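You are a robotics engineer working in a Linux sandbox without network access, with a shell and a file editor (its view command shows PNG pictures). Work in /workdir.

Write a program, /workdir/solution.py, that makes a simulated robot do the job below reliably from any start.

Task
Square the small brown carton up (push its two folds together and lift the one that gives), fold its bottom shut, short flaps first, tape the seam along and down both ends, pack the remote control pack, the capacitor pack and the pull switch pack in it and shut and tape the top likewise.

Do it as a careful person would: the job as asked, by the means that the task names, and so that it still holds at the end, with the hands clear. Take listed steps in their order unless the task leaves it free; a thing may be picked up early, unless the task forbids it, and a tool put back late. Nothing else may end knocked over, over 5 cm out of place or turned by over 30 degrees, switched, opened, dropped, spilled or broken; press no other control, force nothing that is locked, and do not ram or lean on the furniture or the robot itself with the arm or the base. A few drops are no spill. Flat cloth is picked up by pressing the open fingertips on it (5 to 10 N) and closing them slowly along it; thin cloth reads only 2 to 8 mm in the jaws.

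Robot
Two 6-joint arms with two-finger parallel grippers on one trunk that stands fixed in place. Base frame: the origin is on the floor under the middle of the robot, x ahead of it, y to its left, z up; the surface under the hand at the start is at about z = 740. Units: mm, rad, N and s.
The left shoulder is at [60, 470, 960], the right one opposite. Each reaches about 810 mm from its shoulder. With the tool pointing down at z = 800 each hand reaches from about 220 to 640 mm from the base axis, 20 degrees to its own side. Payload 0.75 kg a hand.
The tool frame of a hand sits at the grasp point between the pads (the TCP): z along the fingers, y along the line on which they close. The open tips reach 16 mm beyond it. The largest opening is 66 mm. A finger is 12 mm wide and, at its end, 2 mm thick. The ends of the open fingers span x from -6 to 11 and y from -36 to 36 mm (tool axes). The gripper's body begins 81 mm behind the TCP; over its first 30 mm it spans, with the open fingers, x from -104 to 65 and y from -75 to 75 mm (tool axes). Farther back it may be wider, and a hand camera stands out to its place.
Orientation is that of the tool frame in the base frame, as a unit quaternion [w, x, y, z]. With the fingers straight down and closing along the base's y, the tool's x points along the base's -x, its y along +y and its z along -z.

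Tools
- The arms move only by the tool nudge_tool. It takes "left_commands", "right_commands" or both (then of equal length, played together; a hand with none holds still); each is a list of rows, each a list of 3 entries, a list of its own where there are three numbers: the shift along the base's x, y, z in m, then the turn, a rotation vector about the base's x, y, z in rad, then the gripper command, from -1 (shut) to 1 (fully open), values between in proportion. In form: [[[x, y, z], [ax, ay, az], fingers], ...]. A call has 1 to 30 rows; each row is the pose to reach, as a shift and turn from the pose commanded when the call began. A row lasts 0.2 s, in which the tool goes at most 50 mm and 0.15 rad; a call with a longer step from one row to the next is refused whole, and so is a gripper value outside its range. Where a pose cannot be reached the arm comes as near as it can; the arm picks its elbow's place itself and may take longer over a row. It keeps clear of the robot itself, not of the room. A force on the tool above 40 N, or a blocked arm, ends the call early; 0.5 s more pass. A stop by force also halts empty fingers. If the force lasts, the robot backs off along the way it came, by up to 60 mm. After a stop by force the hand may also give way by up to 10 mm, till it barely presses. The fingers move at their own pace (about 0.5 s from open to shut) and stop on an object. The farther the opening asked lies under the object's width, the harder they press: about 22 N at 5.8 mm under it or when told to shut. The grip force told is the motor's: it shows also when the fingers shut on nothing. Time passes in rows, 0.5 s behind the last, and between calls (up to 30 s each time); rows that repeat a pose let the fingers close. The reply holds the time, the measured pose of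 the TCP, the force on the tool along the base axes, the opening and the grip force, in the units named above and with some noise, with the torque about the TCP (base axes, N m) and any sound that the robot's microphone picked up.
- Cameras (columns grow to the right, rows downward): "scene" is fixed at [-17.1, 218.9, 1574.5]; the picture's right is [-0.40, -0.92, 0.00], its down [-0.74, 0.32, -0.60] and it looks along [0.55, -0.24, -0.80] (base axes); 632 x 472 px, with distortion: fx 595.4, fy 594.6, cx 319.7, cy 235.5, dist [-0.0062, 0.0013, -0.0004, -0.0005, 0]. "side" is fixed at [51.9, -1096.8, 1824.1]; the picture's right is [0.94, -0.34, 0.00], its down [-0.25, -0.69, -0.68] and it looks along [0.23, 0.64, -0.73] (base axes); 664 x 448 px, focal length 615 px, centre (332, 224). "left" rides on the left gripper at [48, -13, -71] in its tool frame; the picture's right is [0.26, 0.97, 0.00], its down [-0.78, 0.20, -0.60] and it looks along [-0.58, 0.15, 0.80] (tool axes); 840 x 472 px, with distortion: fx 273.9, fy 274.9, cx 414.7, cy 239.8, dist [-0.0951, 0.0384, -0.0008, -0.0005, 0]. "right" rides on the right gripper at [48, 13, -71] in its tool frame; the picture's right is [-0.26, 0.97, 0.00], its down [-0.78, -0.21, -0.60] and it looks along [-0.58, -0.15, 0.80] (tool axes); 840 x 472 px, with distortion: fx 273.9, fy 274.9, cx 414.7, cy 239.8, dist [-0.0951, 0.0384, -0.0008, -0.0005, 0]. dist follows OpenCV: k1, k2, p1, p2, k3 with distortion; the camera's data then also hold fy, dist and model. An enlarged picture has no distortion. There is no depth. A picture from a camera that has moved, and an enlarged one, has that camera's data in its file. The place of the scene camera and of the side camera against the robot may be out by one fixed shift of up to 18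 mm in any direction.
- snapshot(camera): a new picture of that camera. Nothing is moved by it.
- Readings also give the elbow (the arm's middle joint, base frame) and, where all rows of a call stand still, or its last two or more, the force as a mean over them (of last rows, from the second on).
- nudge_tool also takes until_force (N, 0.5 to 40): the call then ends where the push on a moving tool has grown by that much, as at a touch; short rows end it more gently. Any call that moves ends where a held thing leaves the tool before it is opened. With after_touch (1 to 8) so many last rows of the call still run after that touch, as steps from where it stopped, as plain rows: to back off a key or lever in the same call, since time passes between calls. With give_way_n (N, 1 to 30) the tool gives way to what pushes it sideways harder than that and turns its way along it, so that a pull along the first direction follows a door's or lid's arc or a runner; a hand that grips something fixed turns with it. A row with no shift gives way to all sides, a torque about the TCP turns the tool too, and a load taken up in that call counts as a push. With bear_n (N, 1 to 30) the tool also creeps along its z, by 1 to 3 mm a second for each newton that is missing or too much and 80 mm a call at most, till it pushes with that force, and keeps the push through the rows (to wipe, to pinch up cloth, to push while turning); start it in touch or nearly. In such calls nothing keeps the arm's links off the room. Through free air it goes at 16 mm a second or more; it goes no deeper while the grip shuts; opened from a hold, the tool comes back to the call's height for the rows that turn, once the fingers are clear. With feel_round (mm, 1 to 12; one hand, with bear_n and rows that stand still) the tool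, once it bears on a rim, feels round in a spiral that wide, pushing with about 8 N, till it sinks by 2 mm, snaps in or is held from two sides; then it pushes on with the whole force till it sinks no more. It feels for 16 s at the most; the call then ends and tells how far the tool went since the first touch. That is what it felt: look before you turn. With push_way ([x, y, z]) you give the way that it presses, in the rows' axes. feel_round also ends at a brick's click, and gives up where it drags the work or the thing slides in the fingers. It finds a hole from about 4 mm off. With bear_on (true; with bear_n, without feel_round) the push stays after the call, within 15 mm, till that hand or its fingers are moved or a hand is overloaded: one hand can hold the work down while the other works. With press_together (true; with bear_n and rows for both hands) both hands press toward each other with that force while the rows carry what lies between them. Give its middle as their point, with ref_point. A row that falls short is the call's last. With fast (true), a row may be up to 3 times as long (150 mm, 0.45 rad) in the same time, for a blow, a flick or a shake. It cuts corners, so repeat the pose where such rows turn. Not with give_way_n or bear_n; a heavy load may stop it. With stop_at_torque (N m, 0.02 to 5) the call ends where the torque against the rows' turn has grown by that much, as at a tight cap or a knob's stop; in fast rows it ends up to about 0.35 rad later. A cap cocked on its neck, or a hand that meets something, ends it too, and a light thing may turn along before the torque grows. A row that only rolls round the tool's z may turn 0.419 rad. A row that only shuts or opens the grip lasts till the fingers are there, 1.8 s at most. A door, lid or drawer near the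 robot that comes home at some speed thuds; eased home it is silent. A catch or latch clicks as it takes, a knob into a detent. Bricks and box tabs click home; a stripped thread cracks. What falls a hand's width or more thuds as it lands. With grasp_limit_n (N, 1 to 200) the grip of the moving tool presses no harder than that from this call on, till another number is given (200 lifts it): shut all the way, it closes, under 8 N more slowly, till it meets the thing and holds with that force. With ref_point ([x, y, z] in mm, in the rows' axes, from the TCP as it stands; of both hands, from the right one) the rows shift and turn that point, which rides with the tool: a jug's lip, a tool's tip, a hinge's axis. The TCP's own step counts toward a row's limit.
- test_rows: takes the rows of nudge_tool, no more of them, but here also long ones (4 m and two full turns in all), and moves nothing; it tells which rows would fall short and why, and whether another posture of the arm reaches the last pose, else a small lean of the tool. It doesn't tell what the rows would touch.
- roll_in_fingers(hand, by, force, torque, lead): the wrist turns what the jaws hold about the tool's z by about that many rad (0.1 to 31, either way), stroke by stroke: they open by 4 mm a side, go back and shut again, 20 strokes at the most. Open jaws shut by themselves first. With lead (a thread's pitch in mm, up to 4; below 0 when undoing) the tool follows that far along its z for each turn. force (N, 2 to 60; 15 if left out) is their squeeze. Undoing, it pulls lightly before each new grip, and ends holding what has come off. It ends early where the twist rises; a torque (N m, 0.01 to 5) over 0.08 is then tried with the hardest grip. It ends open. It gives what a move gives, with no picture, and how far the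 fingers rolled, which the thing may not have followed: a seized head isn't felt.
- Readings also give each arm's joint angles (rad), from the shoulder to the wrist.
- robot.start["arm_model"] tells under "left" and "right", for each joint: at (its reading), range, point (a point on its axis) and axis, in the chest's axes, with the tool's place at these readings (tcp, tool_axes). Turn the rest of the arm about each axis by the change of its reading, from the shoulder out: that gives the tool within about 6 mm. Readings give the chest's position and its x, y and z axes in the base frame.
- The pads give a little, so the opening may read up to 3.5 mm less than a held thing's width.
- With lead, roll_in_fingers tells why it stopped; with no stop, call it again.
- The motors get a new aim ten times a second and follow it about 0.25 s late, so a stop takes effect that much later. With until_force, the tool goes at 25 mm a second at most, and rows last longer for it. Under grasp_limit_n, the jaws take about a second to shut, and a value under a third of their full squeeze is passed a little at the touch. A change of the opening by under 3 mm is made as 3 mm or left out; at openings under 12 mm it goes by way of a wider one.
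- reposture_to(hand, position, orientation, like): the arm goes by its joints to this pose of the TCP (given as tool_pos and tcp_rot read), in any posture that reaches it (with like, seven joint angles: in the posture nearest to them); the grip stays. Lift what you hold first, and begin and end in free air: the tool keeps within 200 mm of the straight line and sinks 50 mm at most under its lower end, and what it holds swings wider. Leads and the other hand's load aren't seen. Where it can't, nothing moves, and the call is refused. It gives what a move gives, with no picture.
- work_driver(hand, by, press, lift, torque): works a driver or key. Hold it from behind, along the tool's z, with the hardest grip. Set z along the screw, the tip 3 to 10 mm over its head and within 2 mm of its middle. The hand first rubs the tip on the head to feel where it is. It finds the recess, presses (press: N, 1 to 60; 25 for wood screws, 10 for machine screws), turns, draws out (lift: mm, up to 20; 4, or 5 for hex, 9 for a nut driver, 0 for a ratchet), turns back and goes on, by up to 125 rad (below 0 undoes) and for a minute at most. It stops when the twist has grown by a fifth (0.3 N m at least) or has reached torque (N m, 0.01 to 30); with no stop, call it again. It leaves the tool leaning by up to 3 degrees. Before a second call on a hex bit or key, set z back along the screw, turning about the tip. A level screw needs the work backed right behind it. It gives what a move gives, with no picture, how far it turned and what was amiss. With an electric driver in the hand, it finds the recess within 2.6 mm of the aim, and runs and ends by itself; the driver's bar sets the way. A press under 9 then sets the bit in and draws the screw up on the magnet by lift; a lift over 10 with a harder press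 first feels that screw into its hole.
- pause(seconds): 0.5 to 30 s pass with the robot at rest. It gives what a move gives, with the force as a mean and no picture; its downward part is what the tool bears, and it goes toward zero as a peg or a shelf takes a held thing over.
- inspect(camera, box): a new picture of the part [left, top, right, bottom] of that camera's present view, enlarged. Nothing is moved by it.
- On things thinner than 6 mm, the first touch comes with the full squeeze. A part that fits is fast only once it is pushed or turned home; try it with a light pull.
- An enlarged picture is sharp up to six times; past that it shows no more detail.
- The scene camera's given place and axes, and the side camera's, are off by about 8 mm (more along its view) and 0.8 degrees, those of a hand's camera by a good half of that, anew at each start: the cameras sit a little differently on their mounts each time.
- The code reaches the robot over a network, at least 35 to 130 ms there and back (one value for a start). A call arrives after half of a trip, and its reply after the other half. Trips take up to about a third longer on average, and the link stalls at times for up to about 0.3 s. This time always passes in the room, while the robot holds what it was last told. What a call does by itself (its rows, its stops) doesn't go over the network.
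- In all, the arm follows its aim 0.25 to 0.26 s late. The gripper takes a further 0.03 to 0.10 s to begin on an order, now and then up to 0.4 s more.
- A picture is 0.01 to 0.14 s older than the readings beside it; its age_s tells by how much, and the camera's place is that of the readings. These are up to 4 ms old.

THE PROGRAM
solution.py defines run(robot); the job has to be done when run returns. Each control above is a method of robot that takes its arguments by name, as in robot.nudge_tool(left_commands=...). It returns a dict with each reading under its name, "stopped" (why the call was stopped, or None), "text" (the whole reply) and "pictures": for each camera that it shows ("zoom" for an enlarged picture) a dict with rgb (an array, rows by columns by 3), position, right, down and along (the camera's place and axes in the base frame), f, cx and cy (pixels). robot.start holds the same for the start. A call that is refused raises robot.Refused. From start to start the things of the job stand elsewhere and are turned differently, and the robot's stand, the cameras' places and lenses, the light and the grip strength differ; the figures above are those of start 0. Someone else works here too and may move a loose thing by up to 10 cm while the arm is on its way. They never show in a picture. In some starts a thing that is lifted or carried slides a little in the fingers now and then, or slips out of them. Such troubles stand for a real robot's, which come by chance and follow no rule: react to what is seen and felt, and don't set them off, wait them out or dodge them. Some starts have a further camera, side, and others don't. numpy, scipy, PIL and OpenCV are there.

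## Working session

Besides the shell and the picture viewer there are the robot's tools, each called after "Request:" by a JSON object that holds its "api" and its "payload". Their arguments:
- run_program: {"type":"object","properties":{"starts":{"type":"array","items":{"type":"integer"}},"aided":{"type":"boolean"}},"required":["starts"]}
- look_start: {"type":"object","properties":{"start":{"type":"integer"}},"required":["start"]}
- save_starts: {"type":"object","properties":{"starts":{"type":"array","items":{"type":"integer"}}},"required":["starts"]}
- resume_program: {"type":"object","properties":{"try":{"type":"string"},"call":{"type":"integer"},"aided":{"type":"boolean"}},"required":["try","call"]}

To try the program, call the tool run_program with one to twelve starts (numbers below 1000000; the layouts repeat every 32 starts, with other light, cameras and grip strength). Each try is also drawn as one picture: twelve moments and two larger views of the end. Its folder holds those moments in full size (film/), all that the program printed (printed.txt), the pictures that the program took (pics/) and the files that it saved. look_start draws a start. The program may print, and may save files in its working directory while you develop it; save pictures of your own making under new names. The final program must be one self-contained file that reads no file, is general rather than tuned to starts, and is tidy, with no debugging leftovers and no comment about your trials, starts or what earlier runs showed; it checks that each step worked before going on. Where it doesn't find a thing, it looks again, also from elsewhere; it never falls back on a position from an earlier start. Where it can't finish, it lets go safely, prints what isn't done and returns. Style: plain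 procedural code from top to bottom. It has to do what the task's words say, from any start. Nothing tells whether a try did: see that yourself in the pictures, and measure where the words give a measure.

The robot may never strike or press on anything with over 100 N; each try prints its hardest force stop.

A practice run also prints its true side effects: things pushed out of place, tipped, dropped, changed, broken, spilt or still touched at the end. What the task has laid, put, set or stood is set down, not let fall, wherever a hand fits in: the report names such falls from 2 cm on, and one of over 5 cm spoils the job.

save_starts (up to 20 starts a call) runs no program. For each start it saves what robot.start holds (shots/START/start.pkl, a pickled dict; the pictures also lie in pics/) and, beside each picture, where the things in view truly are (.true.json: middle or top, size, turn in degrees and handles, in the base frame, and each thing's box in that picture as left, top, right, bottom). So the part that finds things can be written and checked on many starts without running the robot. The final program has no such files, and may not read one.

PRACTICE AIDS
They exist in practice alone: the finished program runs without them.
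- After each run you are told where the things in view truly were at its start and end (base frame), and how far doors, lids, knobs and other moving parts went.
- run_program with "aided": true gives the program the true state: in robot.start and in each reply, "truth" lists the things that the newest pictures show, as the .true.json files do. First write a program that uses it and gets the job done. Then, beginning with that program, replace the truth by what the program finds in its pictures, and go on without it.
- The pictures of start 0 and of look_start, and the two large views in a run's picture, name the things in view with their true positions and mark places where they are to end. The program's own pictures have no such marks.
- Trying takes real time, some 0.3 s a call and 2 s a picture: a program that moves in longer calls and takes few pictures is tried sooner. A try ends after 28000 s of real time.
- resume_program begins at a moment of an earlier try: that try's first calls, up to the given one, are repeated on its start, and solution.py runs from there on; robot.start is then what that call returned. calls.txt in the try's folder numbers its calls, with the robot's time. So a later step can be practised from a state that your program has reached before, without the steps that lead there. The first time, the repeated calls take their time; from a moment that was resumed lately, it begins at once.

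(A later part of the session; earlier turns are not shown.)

```bash
cd /workdir; cat src/p3_steps.py
```

```text
# ---------------------------------------------------------------- looking

# Where a camera goes to see the flat carton: x, y toward its own side, z, its picture's up, wrist flipped.
CALIBRATION_POSES = [(362, 227, 1062, 158, False), (238, 22, 1117, 177, False), (279, -38, 1111, 12, False),
                     (490, 187, 1107, -39, False), (350, 210, 960, 100, False), (426, 190, 1023, 71, True),
                     (297, 50, 1057, 8, True), (330, 300, 1110, 90, False)]
BENCH = V(380, 20, TABLE)


def aim_camera(h, eye, target, up, above=18):
    """The tool pose that puts the hand's camera at `eye` with the target above its axis, clear of the fingers."""
    position, axes = ARM[h]['mount']
    R = frame(target - eye, -up) @ turn(X, -above) @ axes.T
    return eye - R @ position, R


def look_from(h, eye, target, up, flipped=False):
    """A list of the view from there; it is empty if the arm does not get there."""
    try:
        swing(h, *drawn_in(h, *aim_camera(h, eye, target, up)), grip=1, flipped=flipped)
    except STATE['troubles']:
        return []
    return [snapshot(h)]


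def park(h):
    swing(h, *aim_camera(h, V(330, SIDE[h] * 360, 1110), BENCH, Z), grip=1)


def survey():
    """Calibrates on the flat carton and finds it, the gun, the packs and the table's edge; False if it can't."""
    for h in HANDS:
        park(h)
    views = []
    for h in HANDS:
        for x, y, z, up, flipped in CALIBRATION_POSES:
            views += look_from(h, V(x, SIDE[h] * y, z), BENCH, heading(-SIDE[h] * up), flipped)
        park(h)
    place = V(*BENCH[:2], 90)
    place = calibrate_from(views, place + search(views[:2] + views[-2:], flat_carton(place), BENCH, BROWN, 200, 45, 14))
    if place is None:
        return False
    STATE.update(carton=carton_at(*place, 2), guesses=[], edge=table_edge(views[::3]), things={})
    for name in (GUN, *PACKS):
        guess, span, swing_by = ((400, 350, 0, 0), 200, 60) if name == GUN else ((550, -150, 90, 0), 280, 90)
        near = [view for view in views if (view['name'] == 'left') == (name == GUN)]
        STATE['things'][name] = fit_thing(name, near, guess, span, swing_by)
        if STATE['things'][name] is None:
            find_thing(name, guess, span)
    return True


def find_thing(name, guess, span):
    """Looks for a pack or the gun on the table, from one place after another."""
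    target, views = V(*guess[:2], TABLE + 20), []
    near, far = HANDS if name == GUN else HANDS[::-1]
    for h, back, aside, up in ((near, 110, 40, -X), (near, 60, 120, Z), (near, 170, 100, -X), (near, -60, 120, Z),
                               (far, 60, 120, Z), (far, -60, 200, Z)):
        eye = V(np.clip(target[0] - back, 290, 520), SIDE[h] * max(SIDE[h] * target[1] + aside, 120), 1100)
        views += look_from(h, eye, target, up)
        if len(views) > 1:
            place = fit_thing(name, views[-2:], guess, span, 180 if name == GUN else 90, (0, 1))
            if place is not None:
                STATE['things'][name] = place
                return place
    raise RuntimeError('the %s is not to be seen' % name)


def expect(*cartons):
    """Notes states that the carton may be in after what is about to be done, the likeliest first."""
    STATE['guesses'] = [*cartons, *STATE['guesses'], STATE['carton']][:4]


def see_carton(hands=HANDS):
    """The carton's state; it is looked at anew if it has been touched since the last look."""
    if not STATE['guesses']:
        return STATE['carton']
    views, target = [], STATE['guesses'][0]['middle']
    for eye in (V(330, 300, 1120), V(430, 270, 1130), V(290, 380, 1060), V(360, 200, 1150)):
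        views = views[-2:] + [view for h in hands for view in look_from(h, eye * (1, SIDE[h], 1), target, Z)]
        if views:
            carton, met = fit_carton(views, STATE['guesses'])
            if met > .6:
                STATE.update(carton=carton, guesses=[])
                return carton
    raise RuntimeError('the carton is not to be made out')


# ---------------------------------------------------------------- choosing places

def hand_points(p, R, grip=1, push=None):
    opening = 33 * (grip + 1)
    body = [middle + grid(*[np.linspace(-1, 1, 6)] * 3) * half for middle, half in HAND_PARTS]
    return p + np.vstack(finger_points(1, opening) + finger_points(-1, opening) + body) @ R.T


def clearance(points, shapes):
    middles, axes, halves = (np.concatenate(part) for part in zip(*shapes))
    outside = np.abs(np.einsum('pnj,njk->pnk', points[:, None] - middles, axes)) - halves
    return (norm(outside.clip(0), axis=2) + outside.max(2).clip(None, 0)).min(initial=100)


def obstacles(but=None):
    return [thing_at(name, place, True) for name, place in STATE['things'].items() if name != but]


def turning_place():
    """Where the carton, flat or being turned over, and the hands on it keep clear of all else."""
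    poses = fold_tips(carton_at(0, OPENING_SHIFT, 90, 2), 2, 0, 0)
    for tipped, roll, out, up in ((0, 0, 0, 20), (0, 90, 30, 25), (-45, 45, 30, 25), (-90, 0, 30, 25)):
        poses += clamp(carton_at(0, 0, 90), tipped, roll, out, up, gap=20)
    footprint = grid(np.linspace(-127, 127 + OPENING_DRIFT, 9), np.linspace(-185, 185, 13) + OPENING_SHIFT, [TABLE + 5])
    points = np.vstack([hand_points(*pose) for pose in poses] + [footprint])
    points = points[points[:, 2] < TABLE + 80]

    def merit(place):
        return -sum(max(0, 16 - clearance(points + place, [other])) ** 2 for other in others) - norm(place - 350 * X)
    others = obstacles()
    return max(grid(np.arange(max(305, STATE['edge'] + 75), 386, 5), np.arange(-130, 41, 10), [0]), key=merit)[:2]


def taping_place(carton):
    """Where the carton, its seam slanting from the left arm to the right, leaves room to take the gun.

    Once it stands on its taped bottom it is so low that the gun's nose must also keep off the robot's stand.
    """
    def merit(place):
        shape = carton_at(*place, 90, (45, 90, 45, 90), *carton['kind'])['shape']
        return min(clearance(hand, [shape]), 18) + place[1] / 4
    hand = np.vstack([hand_points(*gun_grasp(STATE['things'][GUN], up)) for up in (0, 40, 80)])
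    x, y, yaw = (354, 0, 42) if carton['kind'][1] else (333, 20, 41)
    return max((V(max(x - d / 3, STATE['edge'] + 95), y - d, yaw - d / 8) for d in range(0, 36, 5)), key=merit)


def is_at(carton, place, within=15, turned=6):
    return norm(carton['fit'][:2] - place[:2]) < within and abs(carton['yaw'] - place[2]) < turned


def approach(poses, flipped=False):
    """Brings both hands, one after the other, to their poses in free air."""
    for h, (p, R, grip, *_) in zip(HANDS, poses):
        try:
            swing(h, *drawn_in(h, p, R), grip, flipped)
        except STATE['robot'].Refused:
            swing(h, *drawn_in(h, p + V(0, SIDE[h] * 70, 70), R), grip, flipped)
            go(h, drawn_in(h, p, R))


def withdraw(up, outward=0):
    both([(*drawn_in(h, ARM[h]['aim_p'] + V(0, SIDE[h] * outward, up), ARM[h]['aim_R']), None, O) for h in HANDS])


# ---------------------------------------------------------------- squaring up

FRONT_CORNER = V(-1.6, 0, 16.2)    # of the shut fingers' end, when the tool leans
OPENING_SHIFT = 80                 # how far to the right the carton's middle goes as it is opened
OPENING_DRIFT = 20                 # and how far from the robot


def slide_flat(carton, place):
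    """Slides the flat carton to (x, y, yaw) under two fingertips."""
    def tips(x, up, push):
        out = [heading(x[2]) * SIDE[h] for h in HANDS]
        return [(V(*x[:2], TABLE + 10 + up) + d * 120 - lean(-d, 10) @ TIP, lean(-d, 10), -1, push) for d in out]
    start = carton['fit'][:3]
    pull = np.r_[place[:2] - start[:2], 0] / max(norm(place[:2] - start[:2]) / 3.5, 5)
    approach(tips(start, 80, O))
    both(tips(start, 12, O), step=20)
    settle(*HANDS)
    expect(carton_at(*place, 2))
    both(tips(start, 0, O), tips(start, 0, -Z * 9), step=5, dwell=1)
    both(*[tips(start + (place - start) * u, 0, pull - Z * 9) for u in np.linspace(0, 1, 6)], step=10, dwell=1)
    both(tips(place, 0, -Z * 5), tips(place, 5, O), tips(place, 60, O), step=12)


def fold_tips(carton, square, tipped, squeeze, lift=0):
    """Fingertips at the carton's two folds, once it is opened to `square` and tipped up about its right foot."""
    def travel(angle):
        return WIDE * (1 - cosd(angle) - np.interp(angle, (32, 85), (.152, 0))) * (angle > 32)
    u, wall = -carton['along'], square - tipped
    foot = V(*carton['fit'][:2], TABLE) + u * (LONG - WIDE * cosd(carton['square'])) / 2
    foot = foot + u * (travel(wall) - travel(carton['square']))
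    low_fold = foot + LONG * (Z * sind(tipped) - u * cosd(tipped))
    high_fold = foot + WIDE * (u * cosd(wall) + Z * sind(wall))
    diagonal, skin = unit(high_fold - low_fold), u * BOARD * sind(wall)
    by = np.interp(square, (48, 85, 135), (21, 51, 56))
    left = low_fold - skin + Z * (lift + 9.6 * sind(by) + np.interp(square, (20, 45), (-1.5, 3)))
    left_push = squeeze * diagonal * (1, 1, tipped > 0) - Z * np.interp(square, (6, 32), (7, 0)) * (lift == 0)
    right = high_fold + skin + Z * (lift - min(square / 4, 10 + tipped / 5, 14))
    RL, RR = lean(u, by), lean(-u, np.interp(square, (10, 60, 85, 110, 140), (11, 4, 4, 12, 30)))
    return [(left - RL @ FRONT_CORNER, RL, -1, left_push), (right - RR @ FRONT_CORNER, RR, -1, -squeeze * diagonal)]


def open_carton(carton, attempt):
    """Pushes the folds together, lifts the one that gives and bends the walls past square, so that they stay."""
    def apart(poses, left, right):
        return [(p + carton['along'] * by, *rest) for (p, *rest), by in zip(poses, (left, -right))]

    def fold_gap(key):
        return norm(np.subtract(*[ARM[h][key + 'p'] + ARM[h][key + 'R'] @ FRONT_CORNER for h in HANDS]))
    start = carton['square']
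    approach(apart(fold_tips(carton, start, 0, 0, 70), 10, 12))
    both(apart(fold_tips(carton, start, 0, 0, 10), 7, 10), step=20)
    settle(*HANDS)
    opened = carton['fit'][:2] - carton['along'][:2] * OPENING_SHIFT
    expect(carton_at(*opened, carton['yaw'], 84), carton_at(*opened, carton['yaw'], 50), altered(carton, 3, 18))
    both(apart(fold_tips(carton, start, 0, 0), 7, 10), step=4, dwell=1)
    carton = carton_at(*(carton['middle'] + carton['along'] * 7)[:2], carton['yaw'], start)
    squeezes = (2, 6, 12, 20, 32, 45, 58, 72, 85), np.array((22, 22, 21, 17, 14, 11, 9, 8, 7))
    first = np.interp(start, *squeezes) * (1 + .15 * attempt)
    go('right', apart(fold_tips(carton, start, 0, 4), 0, -4)[1], step=5)
    both(*[fold_tips(carton, start, 0, first * share) for share in (.3, .6, .85, 1)], step=4, dwell=1)
    for angles in ((6, 12, 20, 32), (45, 58), (72, 85)):
        way = [fold_tips(carton, a, 0, min(first, np.interp(a, *squeezes) + 3 * attempt * (a < 25)))
               for a in angles if a > start]
        if way:
            both(*way, step=7, dwell=1)
            if start < 30 and angles[0] < 60 and abs(fold_gap('') - fold_gap('aim_')) > 16:
                raise RuntimeError('the fold did not give')
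    both(*[fold_tips(carton, 85 + tipped, tipped, 6) for tipped in (0, 10, 20, 30, 40, 51)], step=12)
    wait(10)
    both(*[fold_tips(carton, 95 + .8 * tipped, tipped, tipped / 10) for tipped in (50, 40, 30, 20, 10, 0)], step=12)
    both(apart(fold_tips(carton, 95, 0, 0, 10), 40, 45), apart(fold_tips(carton, 95, 0, 0, 120), 60, 70), step=20)


# ---------------------------------------------------------------- turning and moving the carton

def clamp(carton, tipped, roll, out, up, squeeze=0, gap=0, lift=0):
    """Both hands on the short walls, with the carton's near end tipped up by that much from lying.

    The fingertips are `out` and `up` from the walls' middles, as the carton lies.
    """
    away, along, upward = (rz(carton['yaw'] - 90) @ ry(tipped)).T
    height = 78 * cosd(tipped) + (127 if tipped > 0 else -54) * sind(tipped) + lift
    back = rz(carton['yaw'] - 90) @ ry(roll) @ Z
    poses = []
    for h in HANDS:
        inward = -SIDE[h] * along
        R = turn(np.cross(Z, inward), 6) @ frame(inward, np.cross(back, inward))
        tip = V(*carton['fit'][:2], TABLE + height) - inward * (113.3 + gap) + away * out + upward * up
        poses.append((tip - R @ TIP, R, .2, inward * squeeze))
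    return poses


def quarter_turn(carton, start, end, roll, out, up, result):
    """Rolls the carton, held by its short walls, over one edge."""
    def hands(tipped, *more):
        return clamp(carton, tipped, roll + tipped - start, out, up, *more)
    approach(hands(start, 0, 30, 120), flipped=True)
    both(hands(start, 0, 20), spin=.14)
    settle(*HANDS)
    expect(result)
    both(hands(start), hands(start, 8), step=6, dwell=1)
    both(hands(start, 8, 0, 12), step=6)
    both(*[hands(tipped, 8, 0, 12) for tipped in np.linspace(start, end, 9)], step=15, spin=.1)
    both(hands(end, 8), hands(end), hands(end, 0, 20, 5), step=6)
    both(hands(end, 0, 50, 130))


def shove(carton, place):
    """Moves the standing carton to (x, y, yaw) between the open fingers, at two of its corners."""
    def cage(x, up, gap):
        t, poses = heading(x[2]), []
        for h in HANDS:
            out = SIDE[h] * unit(t + np.cross(Z, t))
            corner = V(*x[:2], carton['middle'][2] + 19 + up) + SIDE[h] * (t * 113.3 + np.cross(Z, t) * 78.3)
            poses.append((corner - out * (27 - gap) - lean(-out, 20) @ TIP, lean(-out, 20), 1, O))
        return poses
    start = carton['fit'][:3]
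    end = place + V(0, 0, np.clip(place[2] - start[2], -5, 5))
    approach(cage(start, 85, 15))
    settle(*HANDS)
    expect(altered(carton, slice(3), place))
    both(cage(start, 0, 15), *[cage(start + (end - start) * u, 0, 0) for u in np.linspace(0, 1, 7)], step=12, dwell=1)
    both(cage(place, 0, 15), cage(place, 85, 15), step=20)


def drag(carton, place):
    """Moves the standing carton to (x, y, yaw) by its two short flaps."""
    def pinch(x, up, grip):
        t, poses = heading(x[2]), []
        for h in HANDS:
            out, angle = SIDE[h] * t, carton['flaps'][2 + SIDE[h]]
            by, aside = (32, 20) if h == 'left' else (10, 0)
            R = turn(t, -by) @ frame(out * sind(angle - 3) - Z * cosd(angle - 3), t)
            hinge = V(*x[:2], carton['middle'][2] + 47.5) + out * 111.7 + np.cross(Z, t) * aside
            poses.append((hinge + 42 * (Z * cosd(angle) - out * sind(angle)) + Z * up, R, grip))
        return poses
    start = carton['fit'][:3]
    approach(pinch(start, 100, .3))
    both(pinch(start, 55, .3))
    settle(*HANDS)
    expect(altered(carton, slice(3), place))
    both(pinch(start, 0, .3), step=15)
    both(pinch(start, 0, -1), dwell=1, grasp_limit_n=200)
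    both(*[pinch(start + (place - start) * u, 1, -1) for u in np.linspace(0, 1, 7)], step=10, spin=.06, dwell=1)
    both(pinch(place, 1, .3), dwell=1)
    both(pinch(place, 55, .3))
    withdraw(55)


# ---------------------------------------------------------------- flaps

def flap_point(carton, h, long, angle, radius, off):
    """A point `off` outside a flap on that hand's side, `radius` from its hinge, and the flap's outward normal."""
    out = SIDE[h] * carton['across' if long else 'along']
    hinge = carton['middle'] + (out * 76.6 + Z * 50.5 if long else out * 110 + Z * 47.5)
    normal = Z * sind(angle) + out * cosd(angle)
    return hinge + radius * (Z * cosd(angle) - out * sind(angle)) + off * normal, normal


def fold_short_flaps(carton, attempt):
    """Folds both short flaps well past shut and holds them, so that they spring back no farther than shut."""
    def tips(angle, radius, off, push):
        poses = []
        for h in HANDS:
            point, normal = flap_point(carton, h, False, max(angle, carton['flaps'][2 + SIDE[h]] - 4), radius, 3 + off)
            R = lean(-SIDE[h] * carton['along'], 15, -90)
            point, R = point - R[:, 0] * 12, turn(np.cross(R[:, 0], Z), -7) @ R
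            poses.append((point - R @ TIP, R, -1, -push * normal))
        return poses

    def radius(angle):
        return np.interp(max(angle, carton['fit'][SHORT_FLAPS].max()), (10, 30, 60, 100), (58, 55, 48, 42))
    before = tips(-20, radius(0), 22, 0)
    approach([(p + Z * 70, *rest) for p, *rest in before])
    both(before)
    settle(*HANDS)
    expect(altered(carton, SHORT_FLAPS, 84))
    both(*[tips(a, radius(a), 0, push) for a, push in ((0, 0), (5, 2), (10, 4), (20, 4), (30, 4), (45, 4))], step=3.5)
    both(*[tips(a, radius(a), 0, 4) for a in (60, 80, 100, 120, 135, 146)], step=7)
    wait(14 + 8 * attempt)
    both(*[tips(a, 42, 0, 0) for a in np.linspace(146, 60, 5)], tips(60, 45, 30, 0), step=15)
    withdraw(85)


def spread_long_flaps(carton):
    """Bends both long flaps out and down, so that a hand gets into the carton."""
    def tips(angle, radius=52, off=0, push=0):
        poses = []
        for h in HANDS:
            point, normal = flap_point(carton, h, True, min(angle, carton['flaps'][1 + SIDE[h]]), radius, -4 - off)
            R = lean(-SIDE[h] * carton['along'], 35)
            poses.append((point - R @ TIP, R, -1, push * normal))
        return poses
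    before = tips(20, off=14)
    approach([(p + Z * 75, *rest) for p, *rest in before])
    settle(*HANDS)
    expect(altered(carton, LONG_FLAPS, -77))
    both(before, step=15)
    both(*[tips(-a, push=min(7, a / 8)) for a in range(0, 121, 15)], step=8)
    wait(6)
    both(*[tips(-a, off=off) for a, off in ((100, 0), (80, 5), (60, 10), (40, 20))], step=15)
    withdraw(70, 40)


def holding_pose(carton, up=0, press=0, back=0, opening=66, roll=0):
    """The right hand with a fingertip on each long flap, near the far end."""
    d = rz(52) @ carton['along']
    R = turn(d, roll) @ lean(d, 40, 180)
    tip = carton['middle'] + carton['along'] * 80 - carton['across'] * 21 + Z * (55.5 + up)
    return tip - R @ V(0, opening / 2, 16), R, opening / 33 - 1, -Z * press - carton['along'] * back


def fold_long_flaps(carton):
    """Folds both long flaps shut; the right hand takes both over and stays, holding them down."""
    def tips(angle, off=0, push=0):
        poses = []
        for h in HANDS:
            now = max(angle, carton['flaps'][1 + SIDE[h]])
            more, face = np.interp(now, (-45, 0), (14, 0)), max(now, -35)
            point, normal = flap_point(carton, h, True, face, 55, off + 4 - SIDE[h])
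            point += flap_point(carton, h, True, now, 76, 3)[0] - flap_point(carton, h, True, face, 76, 3)[0]
            R = (lean(rz(-135) @ carton['along'], 42 + more) if h == 'left' else
                 lean(rz(52) @ carton['along'], 40 + more, 180))
            poses.append((point + carton['along'] * 80 - R @ TIP, R, -1, -push * normal))
        return poses
    start = carton['fit'][LONG_FLAPS].min()
    before = tips(start, 25)
    approach([(p + Z * 70, *rest) for p, *rest in before])
    both(before)
    settle(*HANDS)
    expect(altered(carton, slice(4, 8), 90), altered(carton, LONG_FLAPS, 45))
    schedule = (-65, 3), (-50, 4), (-35, 4), (-20, 5), (0, 5), (5, 6), (15, 9), (30, 9), (45, 8), (60, 8), (75, 9), (90, 11)
    both(tips(start), *[tips(a, 0, push) for a, push in schedule if a > start], step=5.5)
    go('right', *[holding_pose(carton, 2, 9, 0, opening, 12) for opening in np.linspace(0, 66, 12)])
    go('right', holding_pose(carton, 0, 20), spin=.05, dwell=1)
    away = ARM['left']['aim_p'] + carton['across'] * 60 + carton['along'] * 30 + Z * 110
    go('left', tips(90, 10)[0], (away,), step=20)
```

```bash
cd /workdir; cat src/p2_vision.py
```

```text
# ---------------------------------------------------------------- pictures
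# A colour is a weighting of log R, G and B that is greater on a thing than round it.

LIGHT, BROWN = V(1, 1, 1) / 3, V(2, -1, -1)
CORNERS = grid((-1, 1), (-1, 1), (-1, 1))
HAND_PARTS = [(V(-12, 0, -90), V(32, 80, 18)), (V(-8, 0, -150), V(36, 38, 50)), (V(-80, 0, -120), V(40, 26, 32)),
              (V(38, 0, -78), V(24, 24, 14))]


def project(view, points):
    fx, fy, cx, cy, k1, k2, p1, p2 = view['lens']
    x, y, z = np.moveaxis((points - view['position']) @ view['axes'], -1, 0)
    x, y = x / np.maximum(z, 1), y / np.maximum(z, 1)
    r2 = np.minimum(x * x + y * y, 4.5)
    bend = 1 + k1 * r2 + k2 * r2 * r2
    return np.stack([cx + fx * (x * bend + 2 * p1 * x * y + p2 * (r2 + 2 * x * x)),
                     cy + fy * (y * bend + p1 * (r2 + 2 * y * y) + 2 * p2 * x * y)], -1)


def sample(image, pixels):
    """The image's values at these pixels; nan outside it."""
    flat = pixels.reshape(-1, 2).astype(np.float32)
    rows = np.vstack([flat, np.zeros((512 - len(flat) % 512, 2), np.float32)]).reshape(-1, 512, 2)
    values = cv2.remap(image, rows, None, cv2.INTER_LINEAR, borderValue=np.nan)
    return values.ravel()[:len(flat)].reshape(pixels.shape[:-1])


def camera_pose(h, read, offset, mount):
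    p, R = tool(h, read + offset)
    return p + R @ mount[0], R @ mount[1]


def finger_points(sign, opening):
    """Points, in tool axes, that span the blade and the root of a finger."""
    blade = [(x, sign * (opening / 2 + y), 17 - d) for d in np.linspace(0, 70, 8)
             for x in (-2 - .36 * d, 8.5 + .2 * d) for y in (.1 * d - 1, 3.5 + .42 * d)]
    root = grid(np.linspace(-30, 22, 5), sign * (opening / 2 + np.linspace(7, 36, 4)), np.linspace(-75, -36, 5))
    return [np.array(blade), root]


def robot_mask(view):
    """Where the arms, and what they hold, hide the room in a picture."""
    mask = np.zeros(view['rgb'].shape[:2], np.uint8)
    for h, arm in ARM.items():
        parts = finger_points(1, arm['opening']) + finger_points(-1, arm['opening']) + arm['holds']
        links = []
        if h != view['name']:
            parts = parts + [middle + CORNERS * half for middle, half in HAND_PARTS]
            shoulder, _, elbow, wrist = forward(h, arm['read'] + arm['offset'])[3][:4]
            links = [np.vstack([a + (b - a) * u + CORNERS * 42 for u in np.linspace(0, 1, 6)])
                     for a, b in ((shoulder, elbow), (elbow, wrist))]
        for points in [arm['p'] + part @ arm['R'].T for part in parts] + links:
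            points = points[(points - view['position']) @ view['axes'][:, 2] > 8]
            if len(points) > 2:
                cv2.fillConvexPoly(mask, cv2.convexHull(project(view, points).clip(-4000, 4000).astype(np.int32)), 1)
    return cv2.dilate(mask, np.ones((7, 7), np.uint8)) > 0


def view_of(name, picture):
    """A picture with its camera where, as far as is known, it truly is."""
    axes = np.column_stack([picture[k] for k in ('right', 'down', 'along')])
    view = dict(name=name, rgb=picture['rgb'], position=V(*picture['position']), axes=axes, features={},
                lens=(picture['f'], picture.get('fy', picture['f']), picture['cx'], picture['cy'],
                      *picture.get('dist', (0, 0, 0, 0))[:4]))
    if name in HANDS:
        arm = ARM[name]
        if 'told_mount' not in arm:
            arm['mount'] = arm['told_mount'] = (view['position'] - arm['p']) @ arm['R'], arm['R'].T @ axes
        R = axes @ arm['told_mount'][1].T
        view['read'] = inverse_near(name, view['position'] - R @ arm['told_mount'][0], R, arm['read'])
        view['position'], view['axes'] = camera_pose(name, view['read'], arm['offset'], arm['mount'])
    view['hidden'] = robot_mask(view)
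    return view


def snapshot(name):
    return view_of(name, call('snapshot', camera=name)['pictures'][name])


def feature(view, colour, blur=1.0):
    """How much of a colour each pixel has; nan where the robot hides it."""
    key = (*colour, blur)
    if key not in view['features']:
        image = np.log(view['rgb'] + np.float32(12)) @ np.float32(colour)
        view['features'][key] = np.where(view['hidden'], np.float32('nan'), cv2.GaussianBlur(image, (0, 0), blur))
    return view['features'][key]


# ---------------------------------------------------------------- fitting shapes to edges
# A shape is a set of blocks: (middles, axes, half sizes). Its outline in a view is a set of short
# pieces: (block, [start, end, a point toward the inside] in its axes, whether the room lies behind).

EDGE_SIDES = np.array([np.insert(side, k, 0) for k in range(3) for side in grid((-1, 1), (-1, 1))])
EDGE_WAYS = 1 - np.abs(EDGE_SIDES)


def moved(shape, R, about, to):
    middles, axes, halves = shape
    return to + (middles - about) @ R.T, R @ axes, halves


def piece_points(shape, pieces):
    block, local = pieces[:2]
    return shape[0][block, None] + local @ shape[1][block].transpose(0, 2, 1)


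def outline(view, shape, length=22):
    middles, axes, halves = shape
    eyes = np.einsum('nij,ni->nj', axes, view['position'] - middles)
    on_rim = np.sum(EDGE_SIDES * eyes[:, None] > halves[:, None], 2) == 1
    block, edge = np.nonzero(on_rim & (halves @ EDGE_WAYS.T > 4))
    way, middle = EDGE_WAYS[edge], EDGE_SIDES[edge] * halves[block]
    inward = np.cross(way, eyes[block] - middle)
    inward *= (-np.sign(np.sum(inward * middle, 1)) / norm(inward, axis=1))[:, None]
    half = np.sum(way * halves[block], 1) - 2
    count = np.maximum(1, np.round(2 * half / length)).astype(int)
    k = np.repeat(np.arange(len(count)), count)
    cuts = (np.arange(len(k)) - (np.cumsum(count) - count)[k])[:, None] + (0, 1, .5)
    local = middle[k, None] + ((2 * cuts / count[k, None] - 1) * half[k, None])[..., None] * way[k, None]
    local[:, 2] += inward[k]
    block = block[k]
    start, end, inside = piece_points(shape, (block, local)).transpose(1, 0, 2)
    rays = start + end - inside - view['position']
    distance = norm(rays, axis=1)
    steps = np.einsum('nij,mi->mnj', axes, rays / distance[:, None]) + 1e-9
    t0, t1 = (-halves - eyes) / steps, (halves - eyes) / steps
    enter, leave = np.minimum(t0, t1).max(2), np.maximum(t0, t1).min(2)
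    behind = np.where((enter < leave) & (leave > 0), enter, np.inf).min(1) - distance
    seen = behind > 4.5
    return block[seen], local[seen], np.isinf(behind[seen])


def piece_pixels(view, shape, pieces):
    """Both ends of each piece in the picture, and its normal toward the inside."""
    start, end, inside = project(view, piece_points(shape, pieces)).transpose(1, 0, 2)
    normal = (end - start)[:, ::-1] * (1, -1)
    normal *= np.sign(np.sum(normal * (inside - (start + end) / 2), 1))[:, None]
    return start, end, normal / (norm(normal, axis=1)[:, None] + 1e-9)


def edge_profiles(view, shape, pieces, colour, reach, loose):
    """How strong a step lies at each half pixel across each piece.

    Against the room that is a step into the colour; one in brightness alone counts by the share `loose`.
    """
    start, end, normal = piece_pixels(view, shape, pieces)
    across = np.arange(-reach - 1.5, reach + 1.6, .5)
    along = start[:, None] + (end - start)[:, None] * np.linspace(0, 1, 8)[:, None]
    pixels = along[:, None] + (across[:, None] * normal[:, None])[:, :, None]
    tone, light = (sample(feature(view, c), pixels).mean(2) for c in (colour, LIGHT))
    tone, light = tone[:, 6:] - tone[:, :-6], light[:, 6:] - light[:, :-6]
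    tone = np.maximum(tone + np.minimum(tone, loose * np.abs(light)).clip(0), loose * np.abs(light) - .03)
    strength = np.where(pieces[2][:, None], tone, np.maximum(light, -.6 * light))
    strength[norm(end - start, axis=1) < 4] = np.nan
    return across[3:-3], strength, (start + end) / 2, normal


def find_edges(view, shape, pieces, colour, reach, loose):
    """The picture's edges within `reach` pixels of the pieces, and how many pieces were in sight."""
    across, strength, middle, normal = edge_profiles(view, shape, pieces, colour, reach + 1, loose)
    in_sight = np.isfinite(strength[:, len(across) // 2])
    before, here, after = strength[:, :-2], strength[:, 1:-1], strength[:, 2:]
    peaks = np.where((here >= before) & (here > after) & (here > .08), here, 0)
    rank = np.tanh(peaks / .3) * np.exp(-.5 * (across[1:-1] / reach) ** 2)
    found = np.flatnonzero(in_sight & (rank.max(1) > 0))
    at = found, rank[found].argmax(1)
    offset = across[1:-1][at[1]] + .25 * (after[at] - before[at]) / (2 * here[at] - before[at] - after[at])
    return dict(view=view, pieces=tuple(part[found] for part in pieces), normal=normal[found], in_sight=in_sight.sum(),
                pixel=middle[found] + offset[:, None] * normal[found], weight=np.tanh(here[at] / .25))


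def misses(edges, shape):
    middles = piece_points(shape, edges['pieces'])[:, :2].mean(1)
    return np.sum((project(edges['view'], middles) - edges['pixel']) * edges['normal'], 1)


def solve(all_edges, model, start, prior, spread, tolerance):
    """The parameters for which model(parameters, view) lies on the edges found; stray ones count little."""
    def residuals(x):
        parts = [(x - prior) / spread]
        for edges in all_edges:
            miss = misses(edges, model(x, edges['view'])) / tolerance
            parts.append(edges['weight'] * miss / (1 + miss * miss) ** .4)
        return np.concatenate(parts)
    return least_squares(residuals, start, x_scale=spread, ftol=1e-3, max_nfev=15).x


def refine(views, model, prior, spread, colour, reaches, pieces=outline, loose=0):
    """Fits a model to ever nearer edges. Gives its parameters and the share of its outline that is met."""
    x = prior
    for reach in reaches:
        shapes = [(view, model(x, view)) for view in views]
        all_edges = [find_edges(view, shape, pieces(view, shape), colour, reach, loose) for view, shape in shapes]
        x = solve(all_edges, model, x, prior, spread, reach / 2.5)
    met = sum(np.sum(np.abs(misses(edges, model(x, edges['view']))) < 2.5) for edges in all_edges)
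    return x, met / (sum(edges['in_sight'] for edges in all_edges) + 4), all_edges


def search(views, shape, about, colour, span, swing_by, step=8):
    """The shift (x, y) and turn on the table that lay a shape's outline best on its colour's borders."""
    shifts = grid(*[np.arange(-(span // step), span // step + 1) * step] * 2, [0])
    size = norm((shape[0] - about)[:, :2], axis=1).max() + shape[2].max()
    turns = np.linspace(-swing_by, swing_by, 1 + 2 * int(np.ceil(np.radians(swing_by) * size / step / 1.5)))
    scores = np.zeros((len(turns), len(shifts)))
    for view in views:
        blur = step * view['lens'][0] / norm(about - view['position']) / 2.5
        image = feature(view, colour, round(max(1, blur)))
        for row, by in zip(scores, turns):
            turned = moved(shape, rz(by), about, about)
            pieces = outline(view, turned, 30)
            start, end, inside = piece_points(turned, pieces)[pieces[2]].transpose(1, 0, 2)
            middle = (start + end) / 2
            inner, outer = (sample(image, project(view, middle + (inside - middle) * d + shifts[:, None]))
                            for d in (.8 * step, -.8 * step))
            row += np.nansum(np.tanh((inner - outer) / .12), 1)
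    best = np.unravel_index(scores.argmax(), scores.shape)
    return V(*shifts[best[1]][:2], turns[best[0]])


# ---------------------------------------------------------------- the carton
# Its axes: u along the long walls, v across, w along the tube. `square` is the angle at its folds.
# Flaps go round from a long one, at the +w end first; 0 is in line with the wall, 90 is shut.

LONG, WIDE, BOARD = 220.0, 150.0, 3.5
LONG_FLAPS, SHORT_FLAPS = [4, 6], [5, 7]    # in a state's `fit`: x, y, yaw, square and the four flaps


def carton_blocks(square, flaps):
    u, v = X, heading(square)
    middles, axes, halves = [], [], []
    for i, (along, across) in enumerate(((u, v), (-v, u), (-u, -v), (v, -u))):
        length, apart, hinge, flap = (LONG, WIDE, 50.5, 76.8) if i % 2 == 0 else (WIDE, LONG, 47.5, 75)
        out = V(-along[1], along[0], 0)
        wall = across * apart / 2 + out * BOARD / 2
        middles.append(wall)
        axes.append([along, out, Z])
        halves.append((length / 2, BOARD / 2, hinge))
        for end, angle in ((1, flaps[i]), (-1, flaps[i + 4])):
            way = Z * end * cosd(angle) - out * sind(angle)
            middles.append(wall + Z * end * hinge + way * flap / 2)
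            axes.append([along, Z * end * sind(angle) + out * cosd(angle), way])
            halves.append((length / 2 - 2, BOARD / 2, flap / 2))
    return np.array(middles), np.array(axes).transpose(0, 2, 1), np.array(halves)


def carton_at(x, y, yaw, square=90, flaps=(0, 0, 0, 0), standing=False, other_end=0):
    """A state of the carton. yaw is that of its long walls, counted toward the left.

    It lies on a long wall with `flaps` toward the robot, or stands with them on top.
    """
    height = (52.3 if other_end else 126) if standing else BOARD + WIDE / 2 * sind(square)
    middle, along = V(x, y, TABLE + height), heading(yaw)
    axes = rz(yaw + 180) @ turn(X, 0 if standing else 90)
    return dict(fit=V(x, y, yaw, square, *flaps), kind=(standing, other_end), middle=middle, yaw=yaw, along=along,
                across=np.cross(Z, along), square=square, flaps=V(*flaps),
                shape=moved(carton_blocks(square, [*flaps] + [other_end] * 4), axes, O, middle))


def carton_like(carton, fit):
    return carton_at(*fit[:4], fit[4:], *carton['kind'])


def support(views, carton, reach, hinge=None):
    """By how many pieces the carton's outline is more met than missed; those that show on a hinge are left out."""
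    total = 0
    for view in views:
        pieces = outline(view, carton['shape'])
        _, strength, pixels, _ = edge_profiles(view, carton['shape'], pieces, BROWN, reach, .5)
        if hinge is not None:
            strength = strength[norm(pixels[:, None] - project(view, hinge), axis=2).min(1) > 7]
        total += np.nansum(np.tanh(strength.max(1).clip(0) / .2) - .55)
    return total


def best_flap(views, carton, flap, angles, likely):
    """The carton with one flap at the angle that the views bear out best; in doubt, the likely one."""
    middle, axes, half = (part[3 * flap - 11] for part in carton['shape'])
    hinge = middle + grid(np.linspace(-half[0], half[0], 60), [0], [-half[2]]) @ axes.T
    return max((altered(carton, flap, angle) for angle in angles),
               key=lambda other: support(views, other, 2.5, hinge) - min(abs(other['fit'][flap] - likely) / 10, 3))


def altered(carton, where, value):
    fit = carton['fit'].copy()
    fit[where] = value
    return carton_like(carton, fit)


def fit_carton(views, guesses):
    """The state of the carton, sought round guesses at it, and the share of its outline that the views bear out."""
    def refined(carton, reaches):
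        fit, met, _ = refine(views, lambda x, view: carton_like(carton, x)['shape'], carton['fit'],
                             V(8, 8, 4, 4, 5, 5, 5, 5), BROWN, reaches, loose=.4)
        return carton_like(carton, fit), met
    options = []
    for guess in guesses:
        may_shear = guess['square'] > 10 and guess['kind'][1] == 0 and guess['flaps'][0] < 70
        for shear, span in ((0, 16), (0, 120), (-12, 120), (12, 120))[:4 if may_shear else 2]:
            carton = altered(guess, 3, guess['square'] + shear)
            place = carton['fit'][:3] + search(views, carton['shape'], carton['middle'], BROWN, span, 8 + span / 8)
            options.append(altered(carton, slice(3), place))
    options = sorted(options, key=lambda carton: -support(views, carton, 5))[:3]
    carton = max((refined(carton, (8, 4))[0] for carton in options), key=lambda carton: support(views, carton, 2))
    guessed = np.array([guess['fit'] for guess in guesses if guess['kind'] == carton['kind']])
    for flap in LONG_FLAPS + SHORT_FLAPS:
        if np.ptp(guessed[:, flap]) > 0 and (flap in LONG_FLAPS or carton['fit'][LONG_FLAPS].min() < 30):
            angles = np.arange(guessed[:, flap].min() - 10, min(guessed[:, flap].max() + 11, 91), 5)
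            carton = best_flap(views, carton, flap, angles, guessed[0, flap])
    return refined(carton, (4, 3))


# ---------------------------------------------------------------- the packs, the tape gun and the table
# The gun's axes: along its handle to the nose, to the side that the roll is on, along the roll's axle.

GUN = 'tape gun'
PACKS = {'remote control pack': V(125, 50, 30), 'capacitor pack': V(75, 52, 38), 'pull switch pack': V(85, 46, 34)}
COLOURS = {'remote control pack': V(-.6, .5, .1), 'capacitor pack': V(.1, .4, -.5), 'pull switch pack': V(.6, -.75, .15),
           GUN: V(.6, -.35, -.25)}
PACK_TONE = .1       # by which a pack's colour stands out at the least
GUN_MIDDLE = 29.0    # over the table, when it lies


def blocks(*parts):
    """A shape from (middle, turn about z, half sizes) of each block."""
    middles, turns, halves = zip(*parts)
    return np.array(middles, float), np.array([rz(by) for by in turns]), np.array(halves, float)


GUN_HANDLE = ((-88, -16.5, 0), 0, (65, 10, 15))
GUN_BULK = blocks(GUN_HANDLE, ((35, 9, 0), 0, (54, 54, 29)), ((112, -34, 0), 0, (42, 29, 29)))
# What shows red of it when it lies on its side plate, as it should, and when that plate is on top.
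GUN_REDS = (blocks(GUN_HANDLE, *[((35, 9, 0), by, (53.3, 14.3, 24)) for by in range(0, 180, 30)]),
            blocks(((-99, -16.5, 8), 0, (54, 10, 15)), ((35, 34, 0), 0, (36, 12, 24)),
                   *[(V(35, 9, 0) + heading(by) * 42, by, (11.3, 14.3, 24)) for by in range(30, 151, 30)]))


def size_of(name, place):
    return PACKS[name][[0, 2, 1]] if place[3] else PACKS[name]


def thing_at(name, place, whole=False):
    """The shape of a pack or of the gun that lies on the table at (x, y, yaw, whether it is rolled over)."""
    if name == GUN:
        return moved(GUN_BULK if whole else GUN_REDS[int(place[3])], rz(place[2]) @ turn(X, 180 * place[3]), O,
                     V(*place[:2], TABLE + GUN_MIDDLE))
    half = size_of(name, place) / 2
    return blocks((V(*place[:2], TABLE + half[2]), place[2], half))


def coloured_spot(views, name, middle, span):
    """The spot within `span` (x, y) of a point that has most of a pack's colour, and by how much it stands out."""
    axes = [np.arange(-half, half + 1, 4) for half in span]
    points = middle + grid(*axes, [0])
    tones = np.ma.masked_invalid([sample(feature(view, COLOURS[name]), project(view, points)) for view in views])
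    tones = np.ma.median(tones - np.median(np.r_[0, tones.compressed()]), 0).filled(0)
    tones = cv2.GaussianBlur(tones.reshape(len(axes[0]), -1), (0, 0), 3.5, borderType=cv2.BORDER_CONSTANT)
    return points[tones.argmax()], tones.max()


def fit_thing(name, views, guess, span, swing_by, sides=(0,)):
    """Where a thing lies, sought that far round a guess; None if the views do not show it."""
    def fit(side):
        x = V(*guess[:3])
        for step, far, by in ((10 if name == GUN else 6, span, swing_by), (4, 14, 14)):
            x += search(views, thing_at(name, (*x, side)), V(*x[:2], TABLE), COLOURS[name], far, by, step)
        x, met, _ = refine(views, lambda x, view: thing_at(name, (*x, side)), x, V(5, 5, 5), COLOURS[name], (5, 3),
                           lambda view, shape: outline(view, shape, 22 if name == GUN else 14))
        return met - .15 * side * (name != GUN), (*x, side)
    if name != GUN:
        spot, strength = coloured_spot(views, name, V(*guess[:2], TABLE + PACKS[name][2]), (span + 70, span + 70))
        if strength < PACK_TONE:
            return None
        guess, span = (*spot[:2], guess[2]), PACKS[name][0] / 2
    met, place = max(fit(side) for side in sides)
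    return V(*place) if met > (.42 if name == GUN else .3) else None


def shows_pack(view, carton, name):
    """Whether the pack's colour shows inside the open carton, which stands across before the robot."""
    return coloured_spot([view], name, carton['middle'] - Z * 12, (64, 100))[1] > PACK_TONE


def taped_points(views, carton, points):
    """At which of these points of the shut carton's middle line a view shows the tape."""
    across = points[:, None] + V(-6, 6, -54, 54)[:, None] * carton['across']
    tones = np.array([sample(feature(view, BROWN), project(view, across)) for view in views])
    return np.any(tones[..., :2].min(2) - np.fmin(tones[..., 2], tones[..., 3]) > .25, 0)


def table_edge(views):
    """The x at which the table begins, before the robot."""
    xs = np.arange(120, 330, 3)
    points = grid(xs, (-150, 0, 150), [TABLE])
    light = np.array([sample(feature(view, LIGHT), project(view, points)).reshape(len(xs), -1) for view in views])
    return xs[1 + np.nansum(np.tanh(light[:, 2:] - light[:, :-2]), 0).argmax(0)].max()


# ---------------------------------------------------------------- calibration
# The cameras sit loosely and the joints read falsely by some degrees. The open fingers show where a
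# hand camera sits; the flat carton, seen from several sides, shows the joints' offsets.

OFFSET_SPREAD = np.radians([.8, .4, .5, 2, 1, 2])


def finger_outline(view, shape):
    """The straight outer, inner and end edges of the open fingers, as pieces in tool axes."""
    outer, inner = np.linspace(3, 35, 6)[:, None], np.linspace(4, 50, 7)[:, None]
    edges = ((V(8, 36.2, 16) + outer * V(.204, .42, -1), -X), (V(-1.6, 33, 16) + inner * V(-.36, .098, -1), Y),
             (np.array([(6.5, 33, 16.2), (0, 33, 16.2)]), Y - Z))
    local = np.array([np.array([a, b, (a + b) / 2 + inward]) * (1, sign, 1)
                      for sign in (-1, 1) for points, inward in edges for a, b in zip(points, points[1:])])
    return np.zeros(len(local), int), local, np.ones(len(local), bool)


def shaken(shape, x, view):
    """A shape as it shows when the camera is off by a shift x[:3] and a turn x[3:6]."""
    return moved(shape, rotvec(np.radians(x[3:6])), view['position'], view['position'] + x[:3])


def fit_mount(h, views):
    """Finds where a hand's camera sits, from the dark fingers before the brightest of its pictures."""
    position, axes = ARM[h]['told_mount']
    rgb = np.max([view['rgb'] for view in views], 0).clip(70)
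    view = dict(views[0], rgb=rgb, position=position, axes=axes, hidden=False, features={})
    hand = O[None], np.eye(3)[None], None
    start, end, inside = finger_outline(view, hand)[1].transpose(1, 0, 2)
    shifts, middle = grid(*[np.arange(-15, 15.1, 1.5)] * 3), (start + end) / 2
    inner, outer = (sample(feature(view, LIGHT, 2), project(view, middle + (inside - middle) * d + shifts[:, None]))
                    for d in (1.5, -1.5))
    prior = np.r_[shifts[np.nansum(np.tanh((outer - inner) / .5), 1).argmax()], O]
    x, met, _ = refine([view], lambda x, view: shaken(hand, x, view), prior, V(5, 5, 5, .2, .2, .2), -LIGHT,
                       (6, 3, 1.5), finger_outline)
    if met < .6:
        raise RuntimeError('the %s camera does not show its fingers' % h)
    middles, turned, _ = shaken(hand, x, view)
    ARM[h]['mount'] = (position - middles[0]) @ turned[0], turned[0].T @ axes


def flat_carton(x):
    return carton_at(*x[:3], 2)['shape']


def sight_flat_carton(view, guess, rough):
    """The flat carton's edges in a view whose camera may be well off (rough) or a little; None if unclear."""
    if rough:
        guess = guess + search([view], flat_carton(guess), V(*guess[:2], TABLE), BROWN, 64, 12)
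    shape = flat_carton(guess)
    spread, reaches = (V(15, 15, 10, 2.5, 2.5, 2.5), (12, 8, 4, 2)) if rough else (V(2, 2, 2, .3, .3, .3), (3, 2))
    _, met, edges = refine([view], lambda x, view: shaken(shape, x, view), np.zeros(6), spread, BROWN, reaches)
    view['features'].clear()
    return edges[0] if met > .5 and len(edges[0]['pixel']) > 18 else None


def fit_offsets(sightings, guess):
    """Sets both arms' joint offsets so that all sightings agree; gives the carton's place."""
    def model(x, view):
        h = view['name']
        position, axes = camera_pose(h, view['read'], x[3:].reshape(2, 6)[HANDS.index(h)], ARM[h]['mount'])
        return moved(flat, view['axes'] @ axes.T @ rz(x[2]), (position - V(*x[:2], 0)) @ rz(x[2]), view['position'])
    flat = flat_carton(O)
    x = prior = np.r_[guess, np.zeros(12)]
    for tolerance in (30, 3):
        x = solve(sightings, model, x, prior, np.r_[50, 50, 10, OFFSET_SPREAD, OFFSET_SPREAD], tolerance)
    for h, offset in zip(HANDS, x[3:].reshape(2, 6)):
        set_aim(h, ARM[h]['aim'] + offset - ARM[h]['offset'], offset=offset)
        ARM[h]['p'], ARM[h]['R'] = tool(h, ARM[h]['read'] + offset)
    return x[:3]


def place_views(views):
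    for view in views:
        h = view['name']
        view['position'], view['axes'] = camera_pose(h, view['read'], ARM[h]['offset'], ARM[h]['mount'])


def calibrate_from(views, guess):
    """Calibrates on these views of the flat carton; gives its place, or None if they do not agree."""
    for h in HANDS:
        fit_mount(h, [view for view in views if view['name'] == h])
    for rough in (True, True, False, False):
        place_views(views)
        sightings = [edges for view in views if (edges := sight_flat_carton(view, guess, rough))]
        if min(sum(edges['view']['name'] == h for edges in sightings) for h in HANDS) < (3 if rough else 5):
            return None
        guess = fit_offsets(sightings, guess)
    place_views(views)
    return guess
```

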